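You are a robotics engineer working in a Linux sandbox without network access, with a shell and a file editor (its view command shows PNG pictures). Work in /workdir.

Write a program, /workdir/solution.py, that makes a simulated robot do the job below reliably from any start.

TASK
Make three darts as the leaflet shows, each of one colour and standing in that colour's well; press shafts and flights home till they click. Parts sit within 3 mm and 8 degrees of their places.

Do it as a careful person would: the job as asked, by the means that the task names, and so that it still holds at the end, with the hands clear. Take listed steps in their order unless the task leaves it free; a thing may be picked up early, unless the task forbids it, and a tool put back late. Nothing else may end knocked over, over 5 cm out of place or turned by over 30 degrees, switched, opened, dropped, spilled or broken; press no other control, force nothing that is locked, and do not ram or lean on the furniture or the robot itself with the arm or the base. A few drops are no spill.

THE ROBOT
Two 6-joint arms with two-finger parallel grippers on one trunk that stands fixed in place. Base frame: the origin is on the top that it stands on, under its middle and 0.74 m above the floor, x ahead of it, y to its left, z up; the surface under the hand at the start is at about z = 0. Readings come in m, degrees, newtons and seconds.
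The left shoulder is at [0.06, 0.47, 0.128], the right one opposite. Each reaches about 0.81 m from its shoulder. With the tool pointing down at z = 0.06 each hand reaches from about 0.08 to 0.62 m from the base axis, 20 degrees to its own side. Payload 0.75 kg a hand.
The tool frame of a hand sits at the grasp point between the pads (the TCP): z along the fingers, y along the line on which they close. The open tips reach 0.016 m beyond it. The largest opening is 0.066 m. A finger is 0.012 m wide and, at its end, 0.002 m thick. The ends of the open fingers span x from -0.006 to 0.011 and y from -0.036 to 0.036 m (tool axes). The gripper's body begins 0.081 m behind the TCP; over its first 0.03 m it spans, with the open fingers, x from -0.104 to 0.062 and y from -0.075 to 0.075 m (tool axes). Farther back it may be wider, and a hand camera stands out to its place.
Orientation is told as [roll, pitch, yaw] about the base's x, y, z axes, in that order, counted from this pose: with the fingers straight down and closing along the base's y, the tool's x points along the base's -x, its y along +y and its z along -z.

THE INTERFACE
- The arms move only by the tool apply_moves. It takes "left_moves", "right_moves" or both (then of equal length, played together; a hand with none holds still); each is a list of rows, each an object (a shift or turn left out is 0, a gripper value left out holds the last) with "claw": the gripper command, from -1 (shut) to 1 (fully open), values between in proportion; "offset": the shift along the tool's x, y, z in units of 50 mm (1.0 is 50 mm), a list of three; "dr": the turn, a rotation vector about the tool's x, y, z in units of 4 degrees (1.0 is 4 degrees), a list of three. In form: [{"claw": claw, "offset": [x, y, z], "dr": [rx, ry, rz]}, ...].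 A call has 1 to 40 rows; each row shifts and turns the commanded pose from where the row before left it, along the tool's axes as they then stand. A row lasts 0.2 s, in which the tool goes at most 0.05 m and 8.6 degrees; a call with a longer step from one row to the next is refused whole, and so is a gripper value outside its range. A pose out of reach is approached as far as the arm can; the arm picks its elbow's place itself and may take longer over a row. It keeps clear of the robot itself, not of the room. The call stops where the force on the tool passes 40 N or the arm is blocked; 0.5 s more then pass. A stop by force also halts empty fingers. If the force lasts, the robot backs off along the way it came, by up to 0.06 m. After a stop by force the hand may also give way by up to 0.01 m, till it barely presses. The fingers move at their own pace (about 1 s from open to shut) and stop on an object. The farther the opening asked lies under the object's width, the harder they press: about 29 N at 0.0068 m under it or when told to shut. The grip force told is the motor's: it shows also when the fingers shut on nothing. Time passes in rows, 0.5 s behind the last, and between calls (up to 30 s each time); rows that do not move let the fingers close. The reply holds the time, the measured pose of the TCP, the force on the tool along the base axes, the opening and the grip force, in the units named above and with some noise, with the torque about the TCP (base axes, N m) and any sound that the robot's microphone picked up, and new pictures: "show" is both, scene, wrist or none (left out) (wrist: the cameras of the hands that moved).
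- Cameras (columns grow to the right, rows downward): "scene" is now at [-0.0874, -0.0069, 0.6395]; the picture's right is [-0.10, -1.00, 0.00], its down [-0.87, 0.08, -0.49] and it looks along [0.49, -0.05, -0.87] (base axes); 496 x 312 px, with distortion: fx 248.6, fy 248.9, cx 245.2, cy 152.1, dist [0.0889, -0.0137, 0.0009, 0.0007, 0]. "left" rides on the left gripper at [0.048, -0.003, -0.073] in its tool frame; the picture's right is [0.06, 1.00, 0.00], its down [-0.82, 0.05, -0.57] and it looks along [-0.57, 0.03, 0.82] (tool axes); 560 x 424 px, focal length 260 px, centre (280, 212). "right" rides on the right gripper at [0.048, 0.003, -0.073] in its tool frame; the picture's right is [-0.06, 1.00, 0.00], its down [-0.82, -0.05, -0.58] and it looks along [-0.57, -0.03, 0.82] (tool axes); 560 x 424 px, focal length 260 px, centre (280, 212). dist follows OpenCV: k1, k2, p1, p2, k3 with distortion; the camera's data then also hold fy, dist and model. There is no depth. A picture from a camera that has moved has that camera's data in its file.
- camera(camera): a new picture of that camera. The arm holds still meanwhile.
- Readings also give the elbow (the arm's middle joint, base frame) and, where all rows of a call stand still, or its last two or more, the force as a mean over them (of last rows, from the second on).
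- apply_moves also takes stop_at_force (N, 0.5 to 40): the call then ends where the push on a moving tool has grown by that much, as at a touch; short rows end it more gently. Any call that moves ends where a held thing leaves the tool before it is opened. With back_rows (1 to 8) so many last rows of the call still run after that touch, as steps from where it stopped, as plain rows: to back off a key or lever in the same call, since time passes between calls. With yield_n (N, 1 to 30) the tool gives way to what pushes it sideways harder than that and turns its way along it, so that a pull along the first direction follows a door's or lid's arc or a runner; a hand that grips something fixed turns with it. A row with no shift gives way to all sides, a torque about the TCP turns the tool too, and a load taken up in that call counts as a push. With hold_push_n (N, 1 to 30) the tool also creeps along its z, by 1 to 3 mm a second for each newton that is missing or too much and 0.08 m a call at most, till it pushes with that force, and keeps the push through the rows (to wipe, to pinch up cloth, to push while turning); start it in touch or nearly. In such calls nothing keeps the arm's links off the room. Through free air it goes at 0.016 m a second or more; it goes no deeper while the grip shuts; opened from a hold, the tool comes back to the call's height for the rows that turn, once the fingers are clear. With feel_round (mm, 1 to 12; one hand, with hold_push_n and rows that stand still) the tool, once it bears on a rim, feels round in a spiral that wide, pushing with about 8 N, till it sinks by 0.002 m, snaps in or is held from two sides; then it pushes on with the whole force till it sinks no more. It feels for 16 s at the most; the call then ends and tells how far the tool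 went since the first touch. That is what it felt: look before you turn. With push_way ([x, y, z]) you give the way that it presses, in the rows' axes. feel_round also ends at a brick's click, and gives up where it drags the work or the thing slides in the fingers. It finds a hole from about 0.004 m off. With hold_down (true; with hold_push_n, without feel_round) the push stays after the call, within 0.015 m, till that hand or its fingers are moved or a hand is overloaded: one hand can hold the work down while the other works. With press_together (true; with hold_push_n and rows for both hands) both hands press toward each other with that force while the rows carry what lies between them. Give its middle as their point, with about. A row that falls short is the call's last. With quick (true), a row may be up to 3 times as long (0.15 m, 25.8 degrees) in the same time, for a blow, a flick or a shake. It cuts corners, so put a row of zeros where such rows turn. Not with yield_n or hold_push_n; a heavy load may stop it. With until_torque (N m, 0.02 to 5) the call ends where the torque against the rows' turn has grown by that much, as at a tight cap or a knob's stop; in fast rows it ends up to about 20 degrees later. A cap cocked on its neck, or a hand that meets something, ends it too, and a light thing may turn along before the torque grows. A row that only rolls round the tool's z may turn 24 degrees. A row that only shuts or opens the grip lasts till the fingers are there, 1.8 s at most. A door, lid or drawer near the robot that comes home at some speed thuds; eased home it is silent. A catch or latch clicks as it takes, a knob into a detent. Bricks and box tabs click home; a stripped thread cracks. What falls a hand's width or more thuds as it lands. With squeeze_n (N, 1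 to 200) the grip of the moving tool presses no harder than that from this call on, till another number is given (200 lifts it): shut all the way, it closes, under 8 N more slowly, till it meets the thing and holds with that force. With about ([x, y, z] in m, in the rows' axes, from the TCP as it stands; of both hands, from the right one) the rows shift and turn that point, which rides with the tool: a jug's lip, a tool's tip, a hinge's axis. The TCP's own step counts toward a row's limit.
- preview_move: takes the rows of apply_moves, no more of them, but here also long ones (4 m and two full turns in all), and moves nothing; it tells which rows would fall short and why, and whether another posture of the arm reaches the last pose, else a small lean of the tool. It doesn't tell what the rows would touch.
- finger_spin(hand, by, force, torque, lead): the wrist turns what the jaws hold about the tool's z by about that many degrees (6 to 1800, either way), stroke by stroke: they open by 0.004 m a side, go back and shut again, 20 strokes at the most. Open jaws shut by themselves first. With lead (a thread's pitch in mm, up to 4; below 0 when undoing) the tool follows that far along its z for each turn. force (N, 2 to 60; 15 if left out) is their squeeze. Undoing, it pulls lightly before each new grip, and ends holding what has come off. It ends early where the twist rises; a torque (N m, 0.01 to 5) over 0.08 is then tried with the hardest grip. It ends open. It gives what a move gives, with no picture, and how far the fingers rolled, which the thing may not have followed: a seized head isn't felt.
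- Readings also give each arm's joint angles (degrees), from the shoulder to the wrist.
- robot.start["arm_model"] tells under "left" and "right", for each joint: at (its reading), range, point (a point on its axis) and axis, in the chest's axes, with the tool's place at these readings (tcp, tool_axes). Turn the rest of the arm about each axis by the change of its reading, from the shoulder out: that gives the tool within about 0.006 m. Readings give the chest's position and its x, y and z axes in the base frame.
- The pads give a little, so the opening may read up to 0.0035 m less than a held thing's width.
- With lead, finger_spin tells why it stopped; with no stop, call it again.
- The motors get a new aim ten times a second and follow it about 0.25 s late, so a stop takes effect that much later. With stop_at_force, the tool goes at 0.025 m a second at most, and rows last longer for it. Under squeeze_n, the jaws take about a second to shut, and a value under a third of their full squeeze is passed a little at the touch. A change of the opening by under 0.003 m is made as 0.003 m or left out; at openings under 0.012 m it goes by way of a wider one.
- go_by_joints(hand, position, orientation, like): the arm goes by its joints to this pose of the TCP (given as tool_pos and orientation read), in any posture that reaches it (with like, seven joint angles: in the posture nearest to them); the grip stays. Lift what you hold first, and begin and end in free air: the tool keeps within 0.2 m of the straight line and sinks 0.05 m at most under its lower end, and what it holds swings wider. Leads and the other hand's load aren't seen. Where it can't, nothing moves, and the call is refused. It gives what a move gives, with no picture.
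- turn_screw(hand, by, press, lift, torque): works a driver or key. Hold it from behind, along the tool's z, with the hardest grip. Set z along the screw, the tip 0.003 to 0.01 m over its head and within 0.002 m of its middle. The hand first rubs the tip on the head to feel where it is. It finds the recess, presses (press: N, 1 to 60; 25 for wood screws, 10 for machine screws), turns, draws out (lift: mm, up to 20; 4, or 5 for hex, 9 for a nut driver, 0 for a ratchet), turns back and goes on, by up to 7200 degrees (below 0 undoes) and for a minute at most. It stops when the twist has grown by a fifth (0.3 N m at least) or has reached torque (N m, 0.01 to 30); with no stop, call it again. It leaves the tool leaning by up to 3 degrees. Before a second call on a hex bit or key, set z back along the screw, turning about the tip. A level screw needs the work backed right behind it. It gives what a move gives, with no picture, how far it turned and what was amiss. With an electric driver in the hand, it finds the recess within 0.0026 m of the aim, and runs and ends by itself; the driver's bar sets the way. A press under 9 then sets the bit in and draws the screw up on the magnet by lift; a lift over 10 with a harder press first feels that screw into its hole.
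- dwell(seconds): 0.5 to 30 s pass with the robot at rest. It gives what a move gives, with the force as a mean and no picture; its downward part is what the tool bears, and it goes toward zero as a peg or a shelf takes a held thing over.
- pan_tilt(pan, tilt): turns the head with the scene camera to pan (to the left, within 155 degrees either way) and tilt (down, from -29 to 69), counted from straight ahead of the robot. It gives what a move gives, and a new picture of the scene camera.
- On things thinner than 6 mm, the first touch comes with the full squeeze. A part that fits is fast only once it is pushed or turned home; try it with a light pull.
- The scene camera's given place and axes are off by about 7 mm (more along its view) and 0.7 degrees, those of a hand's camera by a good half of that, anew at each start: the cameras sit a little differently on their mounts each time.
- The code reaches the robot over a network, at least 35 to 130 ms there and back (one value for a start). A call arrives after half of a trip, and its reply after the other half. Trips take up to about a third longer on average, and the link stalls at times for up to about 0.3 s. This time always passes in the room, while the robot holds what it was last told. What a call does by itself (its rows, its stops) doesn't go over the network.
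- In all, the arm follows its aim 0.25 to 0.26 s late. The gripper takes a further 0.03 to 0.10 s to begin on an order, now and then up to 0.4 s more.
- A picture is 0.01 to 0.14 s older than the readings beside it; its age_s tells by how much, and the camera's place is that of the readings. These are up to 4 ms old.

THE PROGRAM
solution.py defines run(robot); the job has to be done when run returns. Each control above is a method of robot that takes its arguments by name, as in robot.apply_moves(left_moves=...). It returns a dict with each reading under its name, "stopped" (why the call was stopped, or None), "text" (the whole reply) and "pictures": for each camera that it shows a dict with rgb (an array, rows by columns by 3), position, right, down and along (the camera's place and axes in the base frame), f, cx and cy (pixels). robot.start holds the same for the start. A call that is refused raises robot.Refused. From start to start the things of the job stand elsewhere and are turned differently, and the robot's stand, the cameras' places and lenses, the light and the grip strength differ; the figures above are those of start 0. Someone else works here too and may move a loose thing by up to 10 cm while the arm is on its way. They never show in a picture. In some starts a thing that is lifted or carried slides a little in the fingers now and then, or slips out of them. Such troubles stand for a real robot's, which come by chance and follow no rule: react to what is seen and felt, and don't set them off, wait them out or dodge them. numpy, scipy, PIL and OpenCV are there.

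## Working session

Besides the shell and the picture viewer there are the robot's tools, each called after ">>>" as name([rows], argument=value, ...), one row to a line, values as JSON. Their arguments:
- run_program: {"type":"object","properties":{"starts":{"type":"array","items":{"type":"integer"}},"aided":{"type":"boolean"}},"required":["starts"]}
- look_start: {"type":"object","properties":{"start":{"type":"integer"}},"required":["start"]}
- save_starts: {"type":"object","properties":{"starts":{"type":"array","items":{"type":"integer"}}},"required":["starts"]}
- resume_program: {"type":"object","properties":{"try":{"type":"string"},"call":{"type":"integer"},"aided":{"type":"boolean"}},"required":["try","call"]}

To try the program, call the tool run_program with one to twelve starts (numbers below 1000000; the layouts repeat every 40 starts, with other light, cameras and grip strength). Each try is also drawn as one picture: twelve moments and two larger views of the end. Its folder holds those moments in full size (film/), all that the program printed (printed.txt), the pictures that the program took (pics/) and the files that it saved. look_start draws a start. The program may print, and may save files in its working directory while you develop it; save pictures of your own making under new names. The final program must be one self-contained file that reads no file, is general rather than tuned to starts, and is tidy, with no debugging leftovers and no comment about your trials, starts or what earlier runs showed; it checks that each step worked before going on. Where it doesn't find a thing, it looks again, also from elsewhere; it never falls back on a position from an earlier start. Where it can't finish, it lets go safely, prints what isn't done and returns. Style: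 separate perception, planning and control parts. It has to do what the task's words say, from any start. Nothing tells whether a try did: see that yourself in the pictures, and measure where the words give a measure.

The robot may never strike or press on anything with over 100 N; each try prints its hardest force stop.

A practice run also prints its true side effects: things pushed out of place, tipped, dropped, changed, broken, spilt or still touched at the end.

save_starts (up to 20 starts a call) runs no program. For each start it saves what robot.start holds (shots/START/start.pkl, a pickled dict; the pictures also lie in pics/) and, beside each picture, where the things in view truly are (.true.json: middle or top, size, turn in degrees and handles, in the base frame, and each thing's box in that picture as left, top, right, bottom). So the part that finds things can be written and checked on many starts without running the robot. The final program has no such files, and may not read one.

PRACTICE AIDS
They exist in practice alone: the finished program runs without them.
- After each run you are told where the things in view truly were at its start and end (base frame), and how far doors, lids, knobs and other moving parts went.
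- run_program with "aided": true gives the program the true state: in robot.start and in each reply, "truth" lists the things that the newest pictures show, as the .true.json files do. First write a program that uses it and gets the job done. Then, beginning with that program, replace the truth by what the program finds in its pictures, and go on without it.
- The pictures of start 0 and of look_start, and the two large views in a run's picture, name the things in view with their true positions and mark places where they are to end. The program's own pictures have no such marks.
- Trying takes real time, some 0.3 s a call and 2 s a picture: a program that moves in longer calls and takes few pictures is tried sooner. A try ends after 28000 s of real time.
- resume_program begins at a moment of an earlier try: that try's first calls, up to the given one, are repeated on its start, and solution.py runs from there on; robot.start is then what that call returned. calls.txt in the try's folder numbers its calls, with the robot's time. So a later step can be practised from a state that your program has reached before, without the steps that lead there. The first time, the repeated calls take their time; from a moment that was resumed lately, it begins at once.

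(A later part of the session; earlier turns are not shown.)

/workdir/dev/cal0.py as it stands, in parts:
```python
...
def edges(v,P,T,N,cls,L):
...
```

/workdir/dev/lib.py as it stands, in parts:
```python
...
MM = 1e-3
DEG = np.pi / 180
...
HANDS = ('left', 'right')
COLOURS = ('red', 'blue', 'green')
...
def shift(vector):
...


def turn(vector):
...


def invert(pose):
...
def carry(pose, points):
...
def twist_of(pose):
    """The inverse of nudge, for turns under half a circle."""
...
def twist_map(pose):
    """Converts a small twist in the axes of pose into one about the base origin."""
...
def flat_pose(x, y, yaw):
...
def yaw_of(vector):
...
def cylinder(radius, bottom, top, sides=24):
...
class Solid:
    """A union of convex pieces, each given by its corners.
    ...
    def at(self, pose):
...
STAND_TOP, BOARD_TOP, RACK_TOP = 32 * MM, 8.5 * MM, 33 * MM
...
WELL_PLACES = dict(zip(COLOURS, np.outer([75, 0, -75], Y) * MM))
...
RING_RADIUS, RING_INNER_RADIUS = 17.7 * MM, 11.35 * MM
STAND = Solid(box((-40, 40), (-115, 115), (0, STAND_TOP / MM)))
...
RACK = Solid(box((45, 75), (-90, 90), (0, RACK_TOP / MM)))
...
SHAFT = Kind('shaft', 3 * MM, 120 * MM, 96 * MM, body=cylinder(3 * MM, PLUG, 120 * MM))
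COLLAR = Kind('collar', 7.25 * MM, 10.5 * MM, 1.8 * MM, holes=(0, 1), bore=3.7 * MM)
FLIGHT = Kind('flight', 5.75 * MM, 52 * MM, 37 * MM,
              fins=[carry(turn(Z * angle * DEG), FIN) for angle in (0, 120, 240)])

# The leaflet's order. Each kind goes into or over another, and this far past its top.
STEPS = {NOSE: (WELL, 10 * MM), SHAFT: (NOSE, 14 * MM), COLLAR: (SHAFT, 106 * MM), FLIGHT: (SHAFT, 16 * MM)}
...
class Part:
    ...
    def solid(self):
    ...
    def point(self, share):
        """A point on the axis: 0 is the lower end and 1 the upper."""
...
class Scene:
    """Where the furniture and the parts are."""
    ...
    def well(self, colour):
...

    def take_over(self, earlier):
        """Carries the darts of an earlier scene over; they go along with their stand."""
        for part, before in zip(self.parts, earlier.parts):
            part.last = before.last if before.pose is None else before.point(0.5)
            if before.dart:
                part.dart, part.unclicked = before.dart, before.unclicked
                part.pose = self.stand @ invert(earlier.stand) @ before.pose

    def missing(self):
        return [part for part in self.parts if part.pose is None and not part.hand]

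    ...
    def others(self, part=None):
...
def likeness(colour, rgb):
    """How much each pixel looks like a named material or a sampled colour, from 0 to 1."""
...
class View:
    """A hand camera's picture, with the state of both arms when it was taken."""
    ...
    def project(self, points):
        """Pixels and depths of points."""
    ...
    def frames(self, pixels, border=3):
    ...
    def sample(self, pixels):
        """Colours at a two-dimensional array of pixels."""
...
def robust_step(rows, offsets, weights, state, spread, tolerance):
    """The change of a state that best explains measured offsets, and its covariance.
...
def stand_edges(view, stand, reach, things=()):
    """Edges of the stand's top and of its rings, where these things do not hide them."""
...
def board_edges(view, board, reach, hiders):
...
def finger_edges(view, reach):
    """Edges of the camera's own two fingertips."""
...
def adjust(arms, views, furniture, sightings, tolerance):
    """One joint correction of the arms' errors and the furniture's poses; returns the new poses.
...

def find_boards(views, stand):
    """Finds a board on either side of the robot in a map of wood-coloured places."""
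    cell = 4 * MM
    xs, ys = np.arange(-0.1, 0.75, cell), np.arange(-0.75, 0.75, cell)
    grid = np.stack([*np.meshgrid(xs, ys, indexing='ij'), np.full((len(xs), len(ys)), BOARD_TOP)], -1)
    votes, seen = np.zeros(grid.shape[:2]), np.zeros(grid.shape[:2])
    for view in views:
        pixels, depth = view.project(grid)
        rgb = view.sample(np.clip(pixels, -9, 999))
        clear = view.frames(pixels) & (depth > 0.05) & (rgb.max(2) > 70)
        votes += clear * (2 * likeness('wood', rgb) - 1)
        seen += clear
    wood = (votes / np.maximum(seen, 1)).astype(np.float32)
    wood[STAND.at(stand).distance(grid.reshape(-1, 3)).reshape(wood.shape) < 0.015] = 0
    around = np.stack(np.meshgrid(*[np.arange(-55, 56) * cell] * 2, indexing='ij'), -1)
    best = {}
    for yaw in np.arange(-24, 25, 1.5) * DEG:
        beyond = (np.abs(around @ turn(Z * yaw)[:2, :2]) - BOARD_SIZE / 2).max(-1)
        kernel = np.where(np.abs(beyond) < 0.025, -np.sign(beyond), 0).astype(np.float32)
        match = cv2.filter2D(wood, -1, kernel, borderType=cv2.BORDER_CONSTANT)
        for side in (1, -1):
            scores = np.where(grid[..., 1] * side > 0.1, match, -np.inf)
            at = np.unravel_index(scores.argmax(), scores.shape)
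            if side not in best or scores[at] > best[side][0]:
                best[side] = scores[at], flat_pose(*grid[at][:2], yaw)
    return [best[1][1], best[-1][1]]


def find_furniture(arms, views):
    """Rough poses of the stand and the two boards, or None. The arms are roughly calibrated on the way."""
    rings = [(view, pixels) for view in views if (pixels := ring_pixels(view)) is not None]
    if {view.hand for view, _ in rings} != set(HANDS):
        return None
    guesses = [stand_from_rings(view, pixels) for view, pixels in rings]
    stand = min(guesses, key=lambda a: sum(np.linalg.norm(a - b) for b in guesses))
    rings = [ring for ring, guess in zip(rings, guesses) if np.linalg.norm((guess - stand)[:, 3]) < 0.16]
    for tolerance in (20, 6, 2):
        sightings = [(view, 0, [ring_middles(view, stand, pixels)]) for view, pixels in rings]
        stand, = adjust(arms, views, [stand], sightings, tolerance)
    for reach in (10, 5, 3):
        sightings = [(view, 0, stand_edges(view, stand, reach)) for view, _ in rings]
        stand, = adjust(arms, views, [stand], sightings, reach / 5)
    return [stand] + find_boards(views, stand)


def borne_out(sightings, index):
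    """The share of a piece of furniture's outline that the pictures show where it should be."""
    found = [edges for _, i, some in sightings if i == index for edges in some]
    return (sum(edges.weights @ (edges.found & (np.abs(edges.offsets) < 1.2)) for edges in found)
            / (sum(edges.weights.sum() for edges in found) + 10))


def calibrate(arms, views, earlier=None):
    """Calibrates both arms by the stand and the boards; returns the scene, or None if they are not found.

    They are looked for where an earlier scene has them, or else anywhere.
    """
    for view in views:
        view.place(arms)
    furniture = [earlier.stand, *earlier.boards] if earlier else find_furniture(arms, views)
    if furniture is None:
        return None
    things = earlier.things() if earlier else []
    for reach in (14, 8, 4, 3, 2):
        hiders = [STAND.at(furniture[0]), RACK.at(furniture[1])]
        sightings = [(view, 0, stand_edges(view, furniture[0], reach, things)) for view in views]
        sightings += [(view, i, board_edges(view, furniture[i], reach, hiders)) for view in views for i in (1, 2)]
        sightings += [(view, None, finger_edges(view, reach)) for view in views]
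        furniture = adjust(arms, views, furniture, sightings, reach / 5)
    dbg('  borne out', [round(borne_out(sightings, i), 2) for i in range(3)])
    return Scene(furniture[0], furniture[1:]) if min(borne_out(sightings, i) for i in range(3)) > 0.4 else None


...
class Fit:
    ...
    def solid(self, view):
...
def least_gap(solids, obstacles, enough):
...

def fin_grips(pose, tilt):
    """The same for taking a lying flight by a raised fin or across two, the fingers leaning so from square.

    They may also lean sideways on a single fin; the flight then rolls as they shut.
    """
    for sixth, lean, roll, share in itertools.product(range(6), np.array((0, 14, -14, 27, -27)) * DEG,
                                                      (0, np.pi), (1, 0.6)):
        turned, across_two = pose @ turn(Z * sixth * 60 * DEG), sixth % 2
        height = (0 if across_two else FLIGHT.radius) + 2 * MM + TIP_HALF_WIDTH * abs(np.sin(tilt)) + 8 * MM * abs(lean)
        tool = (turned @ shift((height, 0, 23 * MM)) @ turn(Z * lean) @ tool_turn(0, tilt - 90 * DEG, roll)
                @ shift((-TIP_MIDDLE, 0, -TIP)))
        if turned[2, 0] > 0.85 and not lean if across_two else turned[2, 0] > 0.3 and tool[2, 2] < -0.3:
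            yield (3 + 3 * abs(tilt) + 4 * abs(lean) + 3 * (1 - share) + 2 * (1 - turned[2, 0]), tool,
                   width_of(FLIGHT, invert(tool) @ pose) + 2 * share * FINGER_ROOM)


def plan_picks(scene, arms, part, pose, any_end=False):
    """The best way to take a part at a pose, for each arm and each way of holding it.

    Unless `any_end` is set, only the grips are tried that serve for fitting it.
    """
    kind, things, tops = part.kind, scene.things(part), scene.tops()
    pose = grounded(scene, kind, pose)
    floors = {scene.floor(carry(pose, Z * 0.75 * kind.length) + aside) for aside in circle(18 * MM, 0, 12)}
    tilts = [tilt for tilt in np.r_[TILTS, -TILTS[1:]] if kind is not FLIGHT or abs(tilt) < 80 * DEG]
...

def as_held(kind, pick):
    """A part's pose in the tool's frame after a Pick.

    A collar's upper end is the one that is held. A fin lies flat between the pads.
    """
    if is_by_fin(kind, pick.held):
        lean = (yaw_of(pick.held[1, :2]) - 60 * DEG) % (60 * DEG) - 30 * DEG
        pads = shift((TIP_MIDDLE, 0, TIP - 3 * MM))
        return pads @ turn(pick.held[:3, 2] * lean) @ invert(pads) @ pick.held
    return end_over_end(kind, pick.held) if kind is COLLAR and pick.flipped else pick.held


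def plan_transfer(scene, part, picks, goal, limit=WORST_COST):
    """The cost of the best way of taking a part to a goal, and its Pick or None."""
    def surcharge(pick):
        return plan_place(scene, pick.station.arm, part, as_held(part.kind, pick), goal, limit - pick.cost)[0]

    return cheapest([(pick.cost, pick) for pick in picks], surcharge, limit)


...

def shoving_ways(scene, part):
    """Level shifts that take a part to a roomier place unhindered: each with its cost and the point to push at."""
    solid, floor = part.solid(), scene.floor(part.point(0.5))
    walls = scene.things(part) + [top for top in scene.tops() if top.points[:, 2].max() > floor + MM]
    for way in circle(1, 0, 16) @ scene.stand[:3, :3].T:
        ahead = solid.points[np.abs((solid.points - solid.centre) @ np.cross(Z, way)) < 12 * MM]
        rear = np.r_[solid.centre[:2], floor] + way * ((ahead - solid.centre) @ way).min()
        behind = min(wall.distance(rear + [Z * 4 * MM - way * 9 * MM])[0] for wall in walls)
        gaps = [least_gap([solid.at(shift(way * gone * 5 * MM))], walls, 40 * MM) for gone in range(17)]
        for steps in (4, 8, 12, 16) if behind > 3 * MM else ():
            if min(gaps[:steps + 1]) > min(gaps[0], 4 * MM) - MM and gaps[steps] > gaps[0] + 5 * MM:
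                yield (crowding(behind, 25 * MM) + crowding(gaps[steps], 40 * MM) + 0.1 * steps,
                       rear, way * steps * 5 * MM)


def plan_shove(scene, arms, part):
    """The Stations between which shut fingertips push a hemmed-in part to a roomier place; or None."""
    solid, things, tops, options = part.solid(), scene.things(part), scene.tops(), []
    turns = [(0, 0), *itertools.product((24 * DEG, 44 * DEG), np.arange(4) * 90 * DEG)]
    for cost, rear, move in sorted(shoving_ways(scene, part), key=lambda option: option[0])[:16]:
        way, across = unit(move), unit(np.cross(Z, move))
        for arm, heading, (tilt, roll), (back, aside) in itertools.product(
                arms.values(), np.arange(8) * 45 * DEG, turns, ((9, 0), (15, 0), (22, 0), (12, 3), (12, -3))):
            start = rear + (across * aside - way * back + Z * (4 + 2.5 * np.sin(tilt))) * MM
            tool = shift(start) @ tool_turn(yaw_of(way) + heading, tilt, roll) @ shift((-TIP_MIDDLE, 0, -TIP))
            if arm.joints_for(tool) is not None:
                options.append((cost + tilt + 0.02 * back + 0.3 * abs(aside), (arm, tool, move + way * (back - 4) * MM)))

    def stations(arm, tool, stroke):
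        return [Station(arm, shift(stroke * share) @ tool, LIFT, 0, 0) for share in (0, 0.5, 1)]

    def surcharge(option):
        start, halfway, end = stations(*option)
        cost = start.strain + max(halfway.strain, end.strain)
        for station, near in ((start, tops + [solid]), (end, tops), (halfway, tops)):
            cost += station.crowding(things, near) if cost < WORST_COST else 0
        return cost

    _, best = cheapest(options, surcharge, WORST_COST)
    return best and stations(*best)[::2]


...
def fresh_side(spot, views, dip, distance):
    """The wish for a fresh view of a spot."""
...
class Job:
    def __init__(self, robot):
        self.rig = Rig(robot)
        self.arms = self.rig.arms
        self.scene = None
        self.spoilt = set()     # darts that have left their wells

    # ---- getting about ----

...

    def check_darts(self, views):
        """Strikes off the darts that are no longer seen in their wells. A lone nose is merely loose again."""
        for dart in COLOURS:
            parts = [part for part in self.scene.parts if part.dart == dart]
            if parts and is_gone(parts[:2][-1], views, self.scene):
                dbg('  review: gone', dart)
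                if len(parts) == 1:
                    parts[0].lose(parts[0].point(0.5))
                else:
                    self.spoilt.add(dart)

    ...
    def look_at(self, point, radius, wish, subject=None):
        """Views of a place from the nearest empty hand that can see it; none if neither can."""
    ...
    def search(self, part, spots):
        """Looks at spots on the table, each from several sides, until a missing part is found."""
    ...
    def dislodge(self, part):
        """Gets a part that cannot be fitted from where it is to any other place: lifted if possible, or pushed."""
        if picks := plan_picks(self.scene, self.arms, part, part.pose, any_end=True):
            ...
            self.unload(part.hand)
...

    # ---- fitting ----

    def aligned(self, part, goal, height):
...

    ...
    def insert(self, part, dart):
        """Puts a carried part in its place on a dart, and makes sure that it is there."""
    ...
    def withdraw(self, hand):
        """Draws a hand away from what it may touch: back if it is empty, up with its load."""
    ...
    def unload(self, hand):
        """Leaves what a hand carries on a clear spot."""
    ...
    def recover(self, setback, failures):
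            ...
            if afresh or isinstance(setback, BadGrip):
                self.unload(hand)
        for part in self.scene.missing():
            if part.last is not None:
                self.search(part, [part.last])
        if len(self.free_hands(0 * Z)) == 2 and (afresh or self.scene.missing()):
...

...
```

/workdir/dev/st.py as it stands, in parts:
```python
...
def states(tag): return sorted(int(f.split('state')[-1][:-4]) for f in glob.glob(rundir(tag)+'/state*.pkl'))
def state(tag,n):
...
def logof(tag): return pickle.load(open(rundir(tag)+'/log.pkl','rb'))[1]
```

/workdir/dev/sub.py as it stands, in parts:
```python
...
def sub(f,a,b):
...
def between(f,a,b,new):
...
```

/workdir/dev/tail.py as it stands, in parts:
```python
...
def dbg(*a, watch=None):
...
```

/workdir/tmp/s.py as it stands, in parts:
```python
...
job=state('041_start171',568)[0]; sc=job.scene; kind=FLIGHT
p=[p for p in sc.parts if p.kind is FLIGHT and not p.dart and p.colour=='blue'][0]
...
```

```bash
cd /workdir; cat > tmp/e.py <<'E'
from sub import *
f='65_grips'
old=open('/workdir/tmp/src_v9/65_grips.py').read()
def oldpart(a,b): i=old.index(a); return old[i:old.index(b,i)]
between(f,'def fin_grips','def plan_picks',oldpart('def fin_grips','def plan_picks'))
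between(f,'def as_held','def plan_transfer',oldpart('def as_held','def plan_transfer'))
sub(f,'''def shoving_ways(scene, part):''','''def boxed_in_later(scene, arms):
    """The loose collars and flights that no hand could take once the darts stand."""
    darts, later = [DART.at(scene.well(dart).pose) for dart in COLOURS], copy.copy(scene)
    later.fixtures = scene.fixtures + darts
    return [part for part in scene.others() if part.kind in (COLLAR, FLIGHT) and not part.dart
            and least_gap([part.solid()], darts, 0.1) < 0.1
            and not plan_picks(later, arms, part, part.pose, any_end=True)]


def shoving_ways(scene, part):''')
sub(f,'''                options.append((cost + tilt + 0.02 * back + 0.3 * abs(aside), (arm, tool, move + way * (back - 4) * MM)))
''','''                stroke = move + way * (min(back, 15) - 4) * MM
                options.append((cost + tilt + 0.02 * back + 0.3 * abs(aside), (arm, tool, stroke)))
''')
f='30_things'
sub(f,'''# The leaflet's order.''','''DART = Solid(cylinder(3 * MM, 0, 0.16), cylinder(19 * MM, 0.11, 0.143))     # a whole one, from its well's mouth

# The leaflet's order.''')
between(f,'    def take_over','    def missing','''    def move_stand(self, stand):
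        """Puts the stand elsewhere; the darts go along with it."""
        for part in self.parts:
            if part.dart:
                part.pose, part.views = stand @ invert(self.stand) @ part.pose, []
        self.stand = stand

    def take_over(self, earlier):
        """Carries the darts of an earlier scene over, and where its loose parts were."""
        earlier.move_stand(self.stand)
        for part, before in zip(self.parts, earlier.parts):
            part.last = before.last if before.pose is None else before.point(0.5)
            if before.dart:
                part.dart, part.unclicked, part.pose = before.dart, before.unclicked, before.pose

''')
f='45_calibration'
between(f,'def find_boards','''    wood[STAND.at''','''def level_grid(xs, ys, height):
    return np.stack([*np.meshgrid(xs, ys, indexing='ij'), np.full((len(xs), len(ys)), height)], -1)


def colour_map(views, colour, grid):
    """How far the views agree that a grid's points have some colour, from -1 to 1."""
    votes, seen = np.zeros(grid.shape[:2]), np.zeros(grid.shape[:2])
    for view in views:
        pixels, depth = view.project(grid)
        rgb = view.sample(np.clip(pixels, -9, 999))
        clear = view.frames(pixels) & (depth > 0.05) & (rgb.max(2) > 70)
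        votes += clear * (2 * likeness(colour, rgb) - 1)
        seen += clear
    return (votes / np.maximum(seen, 1)).astype(np.float32)


def find_boards(views, stand):
    """Finds a board on either side of the robot in a map of wood-coloured places."""
    cell = 4 * MM
    grid = level_grid(np.arange(-0.1, 0.75, cell), np.arange(-0.75, 0.75, cell), BOARD_TOP)
    wood = colour_map(views, 'wood', grid)
''')
between(f,'def calibrate',None,'''def calibrate(arms, views, furniture=None, things=()):
    """Calibrates both arms by the stand and the boards; returns the scene, or None if they are not found.

    They are looked for at the poses given, or else anywhere.
    """
    for view in views:
        view.place(arms)
    furniture = furniture or find_furniture(arms, views)
    if furniture is None:
        return None
    for reach in (14, 8, 4, 3, 2):
        hiders = [STAND.at(furniture[0]), RACK.at(furniture[1])]
        sightings = [(view, 0, stand_edges(view, furniture[0], reach, things)) for view in views]
        sightings += [(view, i, board_edges(view, furniture[i], reach, hiders)) for view in views for i in (1, 2)]
        sightings += [(view, None, finger_edges(view, reach)) for view in views]
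        furniture = adjust(arms, views, furniture, sightings, reach / 5)
    shares = [borne_out([edges for _, i, found in sightings if i == index for edges in found]) for index in range(3)]
    dbg('  borne out', np.round(shares, 2).tolist())
    return Scene(furniture[0], furniture[1:]) if min(shares) > 0.4 else None


def match_rings(views, near):
    """The stand's pose, not far from a given one, that best fits maps of the three rings' colours."""
    cell = 2 * MM
    steps = np.arange(-110, 111) * cell
    grid = level_grid(steps, steps, STAND_TOP) + near[:3, 3]
    radii = np.hypot(*np.meshgrid(steps[96:-96], steps[96:-96]))
    kernel = np.select([radii < RING_INNER_RADIUS, radii < RING_RADIUS, radii < 24 * MM], [0, 1, -0.5])
    rings = {colour: cv2.filter2D(colour_map(views, colour, grid), -1, kernel) for colour in COLOURS}
    options = []
    for yaw in yaw_of(near[:, 0]) + np.arange(-45, 46, 1.5) * DEG:
        match = sum(np.roll(rings[colour], -np.round(carry(turn(Z * yaw), place)[:2] / cell).astype(int), (0, 1))
                    for colour, place in WELL_PLACES.items())
        options.append((match.max(), *grid.reshape(-1, 3)[match.argmax(), :2], yaw))
    return flat_pose(*max(options)[1:])


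def follow_stand(scene, views):
    """Moves the scene's stand if the views, taken with calibrated arms, plainly show it elsewhere."""
    def fitted(stand):
        for reach in (8, 5, 3, 2):
            darts = [part.solid().at(stand @ invert(scene.stand)) for part in scene.parts if part.dart]
            found = [edges for view in views for edges in stand_edges(view, stand, reach, darts)]
            if not found:
                break
            step, _ = robust_step(np.vstack([edges.rows for edges in found]) @ twist_map(stand)[:, (0, 1, 5)],
                                  np.concatenate([edges.offsets for edges in found]),
                                  np.concatenate([edges.weights * edges.found for edges in found]),
                                  np.zeros(3), np.array([5 * MM, 5 * MM, 3 * DEG]), reach / 3)
            stand = stand @ flat_pose(*step)
        return borne_out(found, 2), stand

    share, stand = fitted(match_rings(views, scene.stand))
    moved = max(np.linalg.norm(carry(stand, place) - carry(scene.stand, place)) for place in WELL_PLACES.values())
    dbg('  stand', share * 100, moved / MM)
    if share > 0.4 and moved > 5 * MM:
        print('The stand has been moved.')
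        scene.move_stand(stand)


''')
between(f,'def borne_out','def calibrate','''def borne_out(found, leeway=1.2):
    """The share of some outlines that the pictures show within so many pixels of where they should be."""
    return (sum(edges.weights @ (edges.found & (np.abs(edges.offsets) < leeway)) for edges in found)
            / (sum(edges.weights.sum() for edges in found) + 10))


''')
E
dev/py tmp/e.py; dev/build.sh; sed -n 130,224p src/40_pictures.py; cd dev; cat > tfollow.py <<'E'
from st import *
import lib
lib.dbg=lambda *a,**k:print(*[round(x,1) if isinstance(x,float) else x for x in a],end=' ')
rng=np.random.default_rng(0)
for tag in sys.argv[1:]:
    log=logof(tag)
    for n in states(tag)[::4]:
        s=state(tag,n); job=s[0]
        if len(s)>1: continue
        views=[v for p in job.scene.parts for v in p.views]
        print(tag,n,len(views))
E
grep -n "def look" -A22 ../src/70_rig.py; cat tsurv.py
```

```text
    kept = view.frames(pixels) & (depth > 0.03) & (points[:, 2] > floor)
    beside = points + outward * (2 * depth / view.focal)[:, None]
    tests = [(other, points, 0.3 * MM, 1.0) for other in (*view.hands[:4], *hiders) if other is not solid]
    tests += [(other, points, 2 * MM, 1.0) for other in view.hands[4:]]
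    tests += [(other, beside, 0.0, 9.0) for other in (solid, *alike)]
    for other, targets, margin, upto in tests:
        if kept.any():
            kept[kept] = ~other.blocks(view.eye, targets[kept], margin, upto)
    spans = np.linalg.norm(view.project(points[kept] + along[kept])[0] - pixels[kept], axis=1)
    return points[kept], unit(outward[kept] @ view.pose[:3, :2]), np.minimum(spans / 3, 1)


def edge_offsets(view, pixels, normals, colour, reach):
    """Searches along each normal for the place where a colour ends."""
    steps = np.arange(-reach - 4, reach + 4.1, 0.5)
    rgb = view.sample(pixels[:, None] + normals[:, None] * steps[:, None]).astype(np.float32)
    looks = likeness(colour, rgb)[None]
    if str(colour) == 'brass':      # glare makes it as pale as wood
        looks = np.r_[looks, 0.7 * likeness('wood', rgb)[None]]
    inner = np.arange(8, len(steps) - 8)
    contrast = sum(looks[..., inner - k] - looks[..., inner + k] for k in (2, 3, 4, 5)).max(0) / 4
    sharpness = (looks[..., inner - 1] - looks[..., inner + 1]).max(0)
    best = np.argmax(contrast + 0.05 * sharpness - 0.1 * np.abs(steps[inner]) / reach, axis=1)
    line = np.arange(len(best))
    change = rgb[line, inner[best] + 4] - rgb[line, inner[best] - 4]
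    slope = np.maximum(np.einsum('nsc,nc->ns', np.gradient(rgb, axis=1), change), 0)
    offsets = steps[inner[best]]
    for _ in range(4):
        weights = slope ** 2 * np.exp(-0.3 * (steps - offsets[:, None]) ** 2) + 1e-9
        offsets = weights @ steps / weights.sum(1)
    return offsets, contrast[line, best] > 0.45


def find_edges(view, solid, colour, reach, hollow=False, **hidden):
    """Edges near a solid's outline, or None if it is out of sight. A hollow has the colour outside."""
    points, normals, weights = visible_outline(view, solid, **hidden)
    if weights.sum() < 1:
        return None
    normals = -normals if hollow else normals
    pixels, depth = view.project(points)
    return Edges(normals, view.motion_rows(points, normals), weights,
                 *edge_offsets(view, pixels, normals, colour, reach), view.focal / depth, hollow)


def robust_step(rows, offsets, weights, state, spread, tolerance):
    """The change of a state that best explains measured offsets, and its covariance.

    Beforehand the state is expected at zero within `spread`. Offsets that stay
    unexplained by more than `tolerance` count less and less.
    """
    scaled, step = rows * spread, np.zeros(len(state))
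    for widening in (4, 2, 1.4, 1, 1, 1):
        misses = (offsets - scaled @ step) / (tolerance * widening)
        trust = weights / tolerance ** 2 / (1 + misses ** 2)
        information = scaled.T @ (scaled * trust[:, None]) + np.eye(len(state))
        step = np.linalg.solve(information, scaled.T @ (offsets * trust) - state / spread)
    return step * spread, np.linalg.inv(information) * np.outer(spread, spread)


def register(view, outline, colour):
    """Shifts a view so that it shows a coloured outline where that is believed to be, if it shows enough of it.

    Returns how far the view may still be off there.
    """
    points, normals, weights = outline
    if weights.sum() < 12:
        return np.inf
    pixels, depth = view.project(points)
    scale = view.focal / depth.mean()

    def match(slide):
        offsets, found = edge_offsets(view, pixels + slide * scale, normals, colour, 2)
        return (weights @ (found & (np.abs(offsets) < 1.5)) + 10) * (1 - np.linalg.norm(slide) / (40 * MM))

    slide = max(box(range(-6, 7), range(-6, 7), (0,))[:, :2], key=match) * scale
    offsets, found = edge_offsets(view, pixels + slide, normals, colour, 2)
    step, covariance = robust_step(normals, offsets, weights * found, np.zeros(2), np.full(2, 2 * MM * scale), 0.5)
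    matched = weights @ (found & (np.abs(offsets - normals @ step) < 1))
    dbg('    register', colour, (slide + step) / scale / MM, matched, matched / weights.sum())
    if matched < max(0.45 * weights.sum(), 10):
        return np.inf
    view.middle = view.middle + slide + step
    return np.sqrt(np.trace(covariance)) / scale


def register_by_fingers(view, load, subject):
    """Brings a view into line with the other hand's fingertips, for measuring at a point near them."""
    fingers, tip = view.hands[2:4], carry(view.tools[partner(view.hand)], Z * TIP)
    outline = [np.concatenate(items) for items in
               zip(*(visible_outline(view, finger, [load], fingers) for finger in fingers))]
    near = np.linalg.norm(outline[0] - tip, axis=1) < 35 * MM
    left = register(view, [items[near] for items in outline], 'dark')
    view.wobble = min(left + 0.2 * MM + 0.012 * np.linalg.norm(subject - tip), BETWEEN_ARMS)


63:    def look(self, *hands):
64-        """Lets the arms come to rest and returns a view from each of these hands."""
65-        self._play({hand: [{}] for hand in hands}, show='wrist')
66-        return [View(self.reply, hand, self.arms, self.gains[hand]) for hand in hands]
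67-
68-    def balance(self, views):
69-        """Sets each camera's white balance by these views, and applies it to them."""
70-        for hand in HANDS:
71-            own = [view for view in views if view.hand == hand]
72-            gains = colour_gains([view.image for view in own])
73-            self.gains[hand] = self.gains[hand] * gains
74-            for view in own:
75-                view.balance(gains)
76-
77-    def _rows(self, hand, commands, start):
78-        """Rows of apply_moves through commanded postures, and the posture after each row."""
79-        arm, rows, reached = self.arms[hand], [], []
80-        for end in commands:
81-            for count in itertools.count(1):
82-                postures = np.linspace(start, end, count + 1)
83-                poses = [arm.nominal_pose(joints) for joints in postures]
84-                moves = np.array([twist_of(invert(a) @ b) for a, b in zip(poses, poses[1:])])
85-                if (np.linalg.norm(moves.reshape(-1, 2, 3), axis=2) < (0.042, 8 * DEG)).all():
# tsurv.py tags : redo the first survey of runs
from st import *
for tag in sys.argv[1:]:
    start,log=pickle.load(open(rundir(tag)+'/log.pkl','rb')); n=states(tag)[0]; job=state(tag,n)[0]
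    arms={h:Arm(h) for h in HANDS}
    for a in arms.values(): a.read_mount(start)
    views=[View(r,h,arms,job.rig.gains[h]) for _,k,r in log[:n] if k.get('show') for h in r['pictures']]
    out=[]; lib.dbg=lambda *a,**k: out.append(a[1])
    sc=calibrate(arms,views)
    print(tag[-3:],np.array(out[-1])*100,'%.1f'%(np.linalg.norm((sc.stand-job.scene.stand)[:3,3])/MM),end=' | ',flush=True)
```

```bash
cd /workdir; cat > tmp/e.py <<'E'
from sub import *
f='45_calibration'
s=open('/workdir/src/45_calibration.py').read()
cal=s[s.index('def calibrate'):s.index('def match_rings')]
s=s.replace(cal,'')+cal
open('/workdir/src/45_calibration.py','w').write(s)
between(f,'def calibrate','''    for reach in (14''','''def calibrate(arms, views, earlier=None):
    """Calibrates both arms by the stand and the boards; returns the scene, or None if they are not found.

    The stand is looked for near where an earlier scene has it, or else anywhere.
    """
    for view in views:
        view.place(arms)
    if earlier:
        follow_stand(earlier, views)
    stand, things = (earlier.stand, earlier.things()) if earlier else (find_stand(arms, views), [])
    if stand is None:
        return None
    furniture = [stand] + find_boards(views, stand)
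''')
sub(f,'''def find_furniture(arms, views):
    """Rough poses of the stand and the two boards, or None. The arms are roughly calibrated on the way."""''','''def find_stand(arms, views):
    """The empty stand's rough pose, or None. The arms are roughly calibrated on the way."""''')
sub(f,'''    return [stand] + find_boards(views, stand)


def borne''','''    return stand


def borne''')
f='80_job'
sub(f,'''    def check_darts(self, views):''','''    def check_stand(self):
        """Looks down on the stand with an empty hand, in case it has been moved."""
        middle, views = carry(self.scene.stand, Z * STAND_TOP), []
        for _ in range(2):
            views += self.look_at(middle, 0.1, fresh_side(middle, views, 65 * DEG, 0.3))
        follow_stand(self.scene, views)

    def check_darts(self, views):''')
sub(f,'''        for hand in HANDS:
            self.withdraw(hand)
            if afresh or isinstance(setback, BadGrip):
                self.unload(hand)
''','''        for hand in HANDS:
            self.withdraw(hand)
        if any(map(self.load, HANDS)):
            self.check_stand()
        for hand in HANDS if afresh or isinstance(setback, BadGrip) else ():
            self.unload(hand)
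''')
sub(f,'''    # ---- fitting ----
''','''    def clear_round_stand(self):
        """Moves the parts that the darts would box in, before the first shaft goes up."""
        while self.clearings_left and (parts := boxed_in_later(self.scene, self.arms)):
            self.clearings_left -= 1
            dbg(parts[0], 'FREE early by ')
            self.dislodge(parts[0])
            self.search(parts[0], [parts[0].last])
        self.clearings_left = 0

    # ---- fitting ----
''')
sub(f,'''        self.spoilt = set()     # darts that have left their wells
''','''        self.spoilt = set()     # darts that have left their wells
        self.clearings_left = 4     # how many more times a part may be moved just to make room round the stand
''')
sub(f,'''                        self.unload(hand)
                self.insert(''','''                        self.unload(hand)
                if kind is SHAFT:
                    self.clear_round_stand()
                self.insert(''')
E
dev/py tmp/e.py; dev/build.sh sol dev/tail.py; cd dev; cat > tfollow.py <<'E'
# the later surveys of a run, with the stand believed elsewhere
from st import *
import lib
out=[]; lib.dbg=lambda *a,**k: out.append(np.round(np.hstack(a[1:]),2).tolist()); lib.print=lambda *a:None
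rng=np.random.default_rng(0)
tag=sys.argv[1]; log=logof(tag)
for n,a,b in [tuple(map(int,x.split(':'))) for x in sys.argv[2:]]:
  for k in range(6):
    job=state(tag,n)[0]; sc=job.scene; true=sc.stand.copy()
    views=[View(r,h,job.arms,job.rig.gains[h]) for _,kw,r in log[a:b] if kw.get('show') for h in r['pictures']]
    if k>=3: views=[v for v in views if v.frames(v.project(carry(true,np.array(list(WELL_PLACES.values()))))[0]).all()]; views=[views[i] for i in rng.choice(len(views),2,replace=False)]
    ang=rng.uniform(0,6.28); d=rng.uniform(0.01,0.1)*(k%3>0)
    sc.move_stand(shift((d*np.cos(ang),d*np.sin(ang),0))@true@turn(Z*rng.uniform(-25,25)*DEG*(k%3>0))); out.clear(); t=time.time()
    new=calibrate(job.arms,views,sc) if k<3 else follow_stand(sc,views) or sc
    print(n,len(views),'%.0f'%(d/MM),out,new and twist_of(invert(true)@new.stand)[[0,1,5]]/(MM,MM,DEG),'%.1fs'%(time.time()-t))
E
grep -n "survey" ../runs/041_start171/trace.txt | cut -c1-60; ./py -c "
from st import *
print(states('041_start171'))"; ./py tfollow.py 041_start171 627:572:627 208:150:208
```

```text
2:  56  61.5   survey [254.7 -25.5   0. ] []
76: 208 249.4   survey [234.3 -48.1   0. ] []
524: 627 880.3   survey [234.  -48.1   0. ] []
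551: 686 956.5   survey [234.2 -48.    0. ] []
578: 745 1033.5   survey [234.2 -47.8   0. ] []
605: 804 1111.0   survey [234.1 -48.    0. ] []
632: 863 1190.3   survey [234.2 -48.    0. ] []
659: 922 1269.7   survey [233.8 -48.2   0. ] []
[56, 74, 208, 230, 238, 259, 271, 290, 298, 332, 343, 370, 383, 408, 418, 439, 453, 479, 492, 517, 529, 557, 568, 570, 627, 629, 686, 688, 745, 747, 804, 806, 863, 865, 922, 941]
627 17 0 [[77.38, 0.11], [0.73, 0.97, 0.93]] [-0. -0.  0.] 1.9s
627 17 83 [[77.29, 110.11], [0.74, 0.97, 0.93]] [-0. -0.  0.] 1.9s
627 17 76 [[77.29, 77.87], [0.74, 0.97, 0.93]] [-0. -0.  0.] 2.0s
627 2 0 [[82.26, 0.17]] [0. 0. 0.] 0.1s
627 2 88 [[73.05, 88.73]] [-0.1  0.1 -0.1] 0.1s
627 2 21 [[66.93, 31.81]] [ 0.5 -0.9  0.1] 0.1s
208 18 0 [[84.48, 0.12], [0.76, 0.97, 0.87]] [-0.1 -0.1 -0. ] 1.9s
208 18 98 [[84.48, 110.49], [0.76, 0.97, 0.87]] [-0.1 -0.1 -0. ] 2.0s
208 18 72 [[84.48, 75.58], [0.77, 0.97, 0.87]] [-0.1 -0.1 -0. ] 2.0s
208 2 0 [[81.67, 0.2]] [0. 0. 0.] 0.1s
208 2 42 [[86.67, 46.78]] [-0.   0.2 -0. ] 0.1s
208 2 40 [[68.44, 45.8]] [ 0.1 -0.3 -0. ] 0.1s
```

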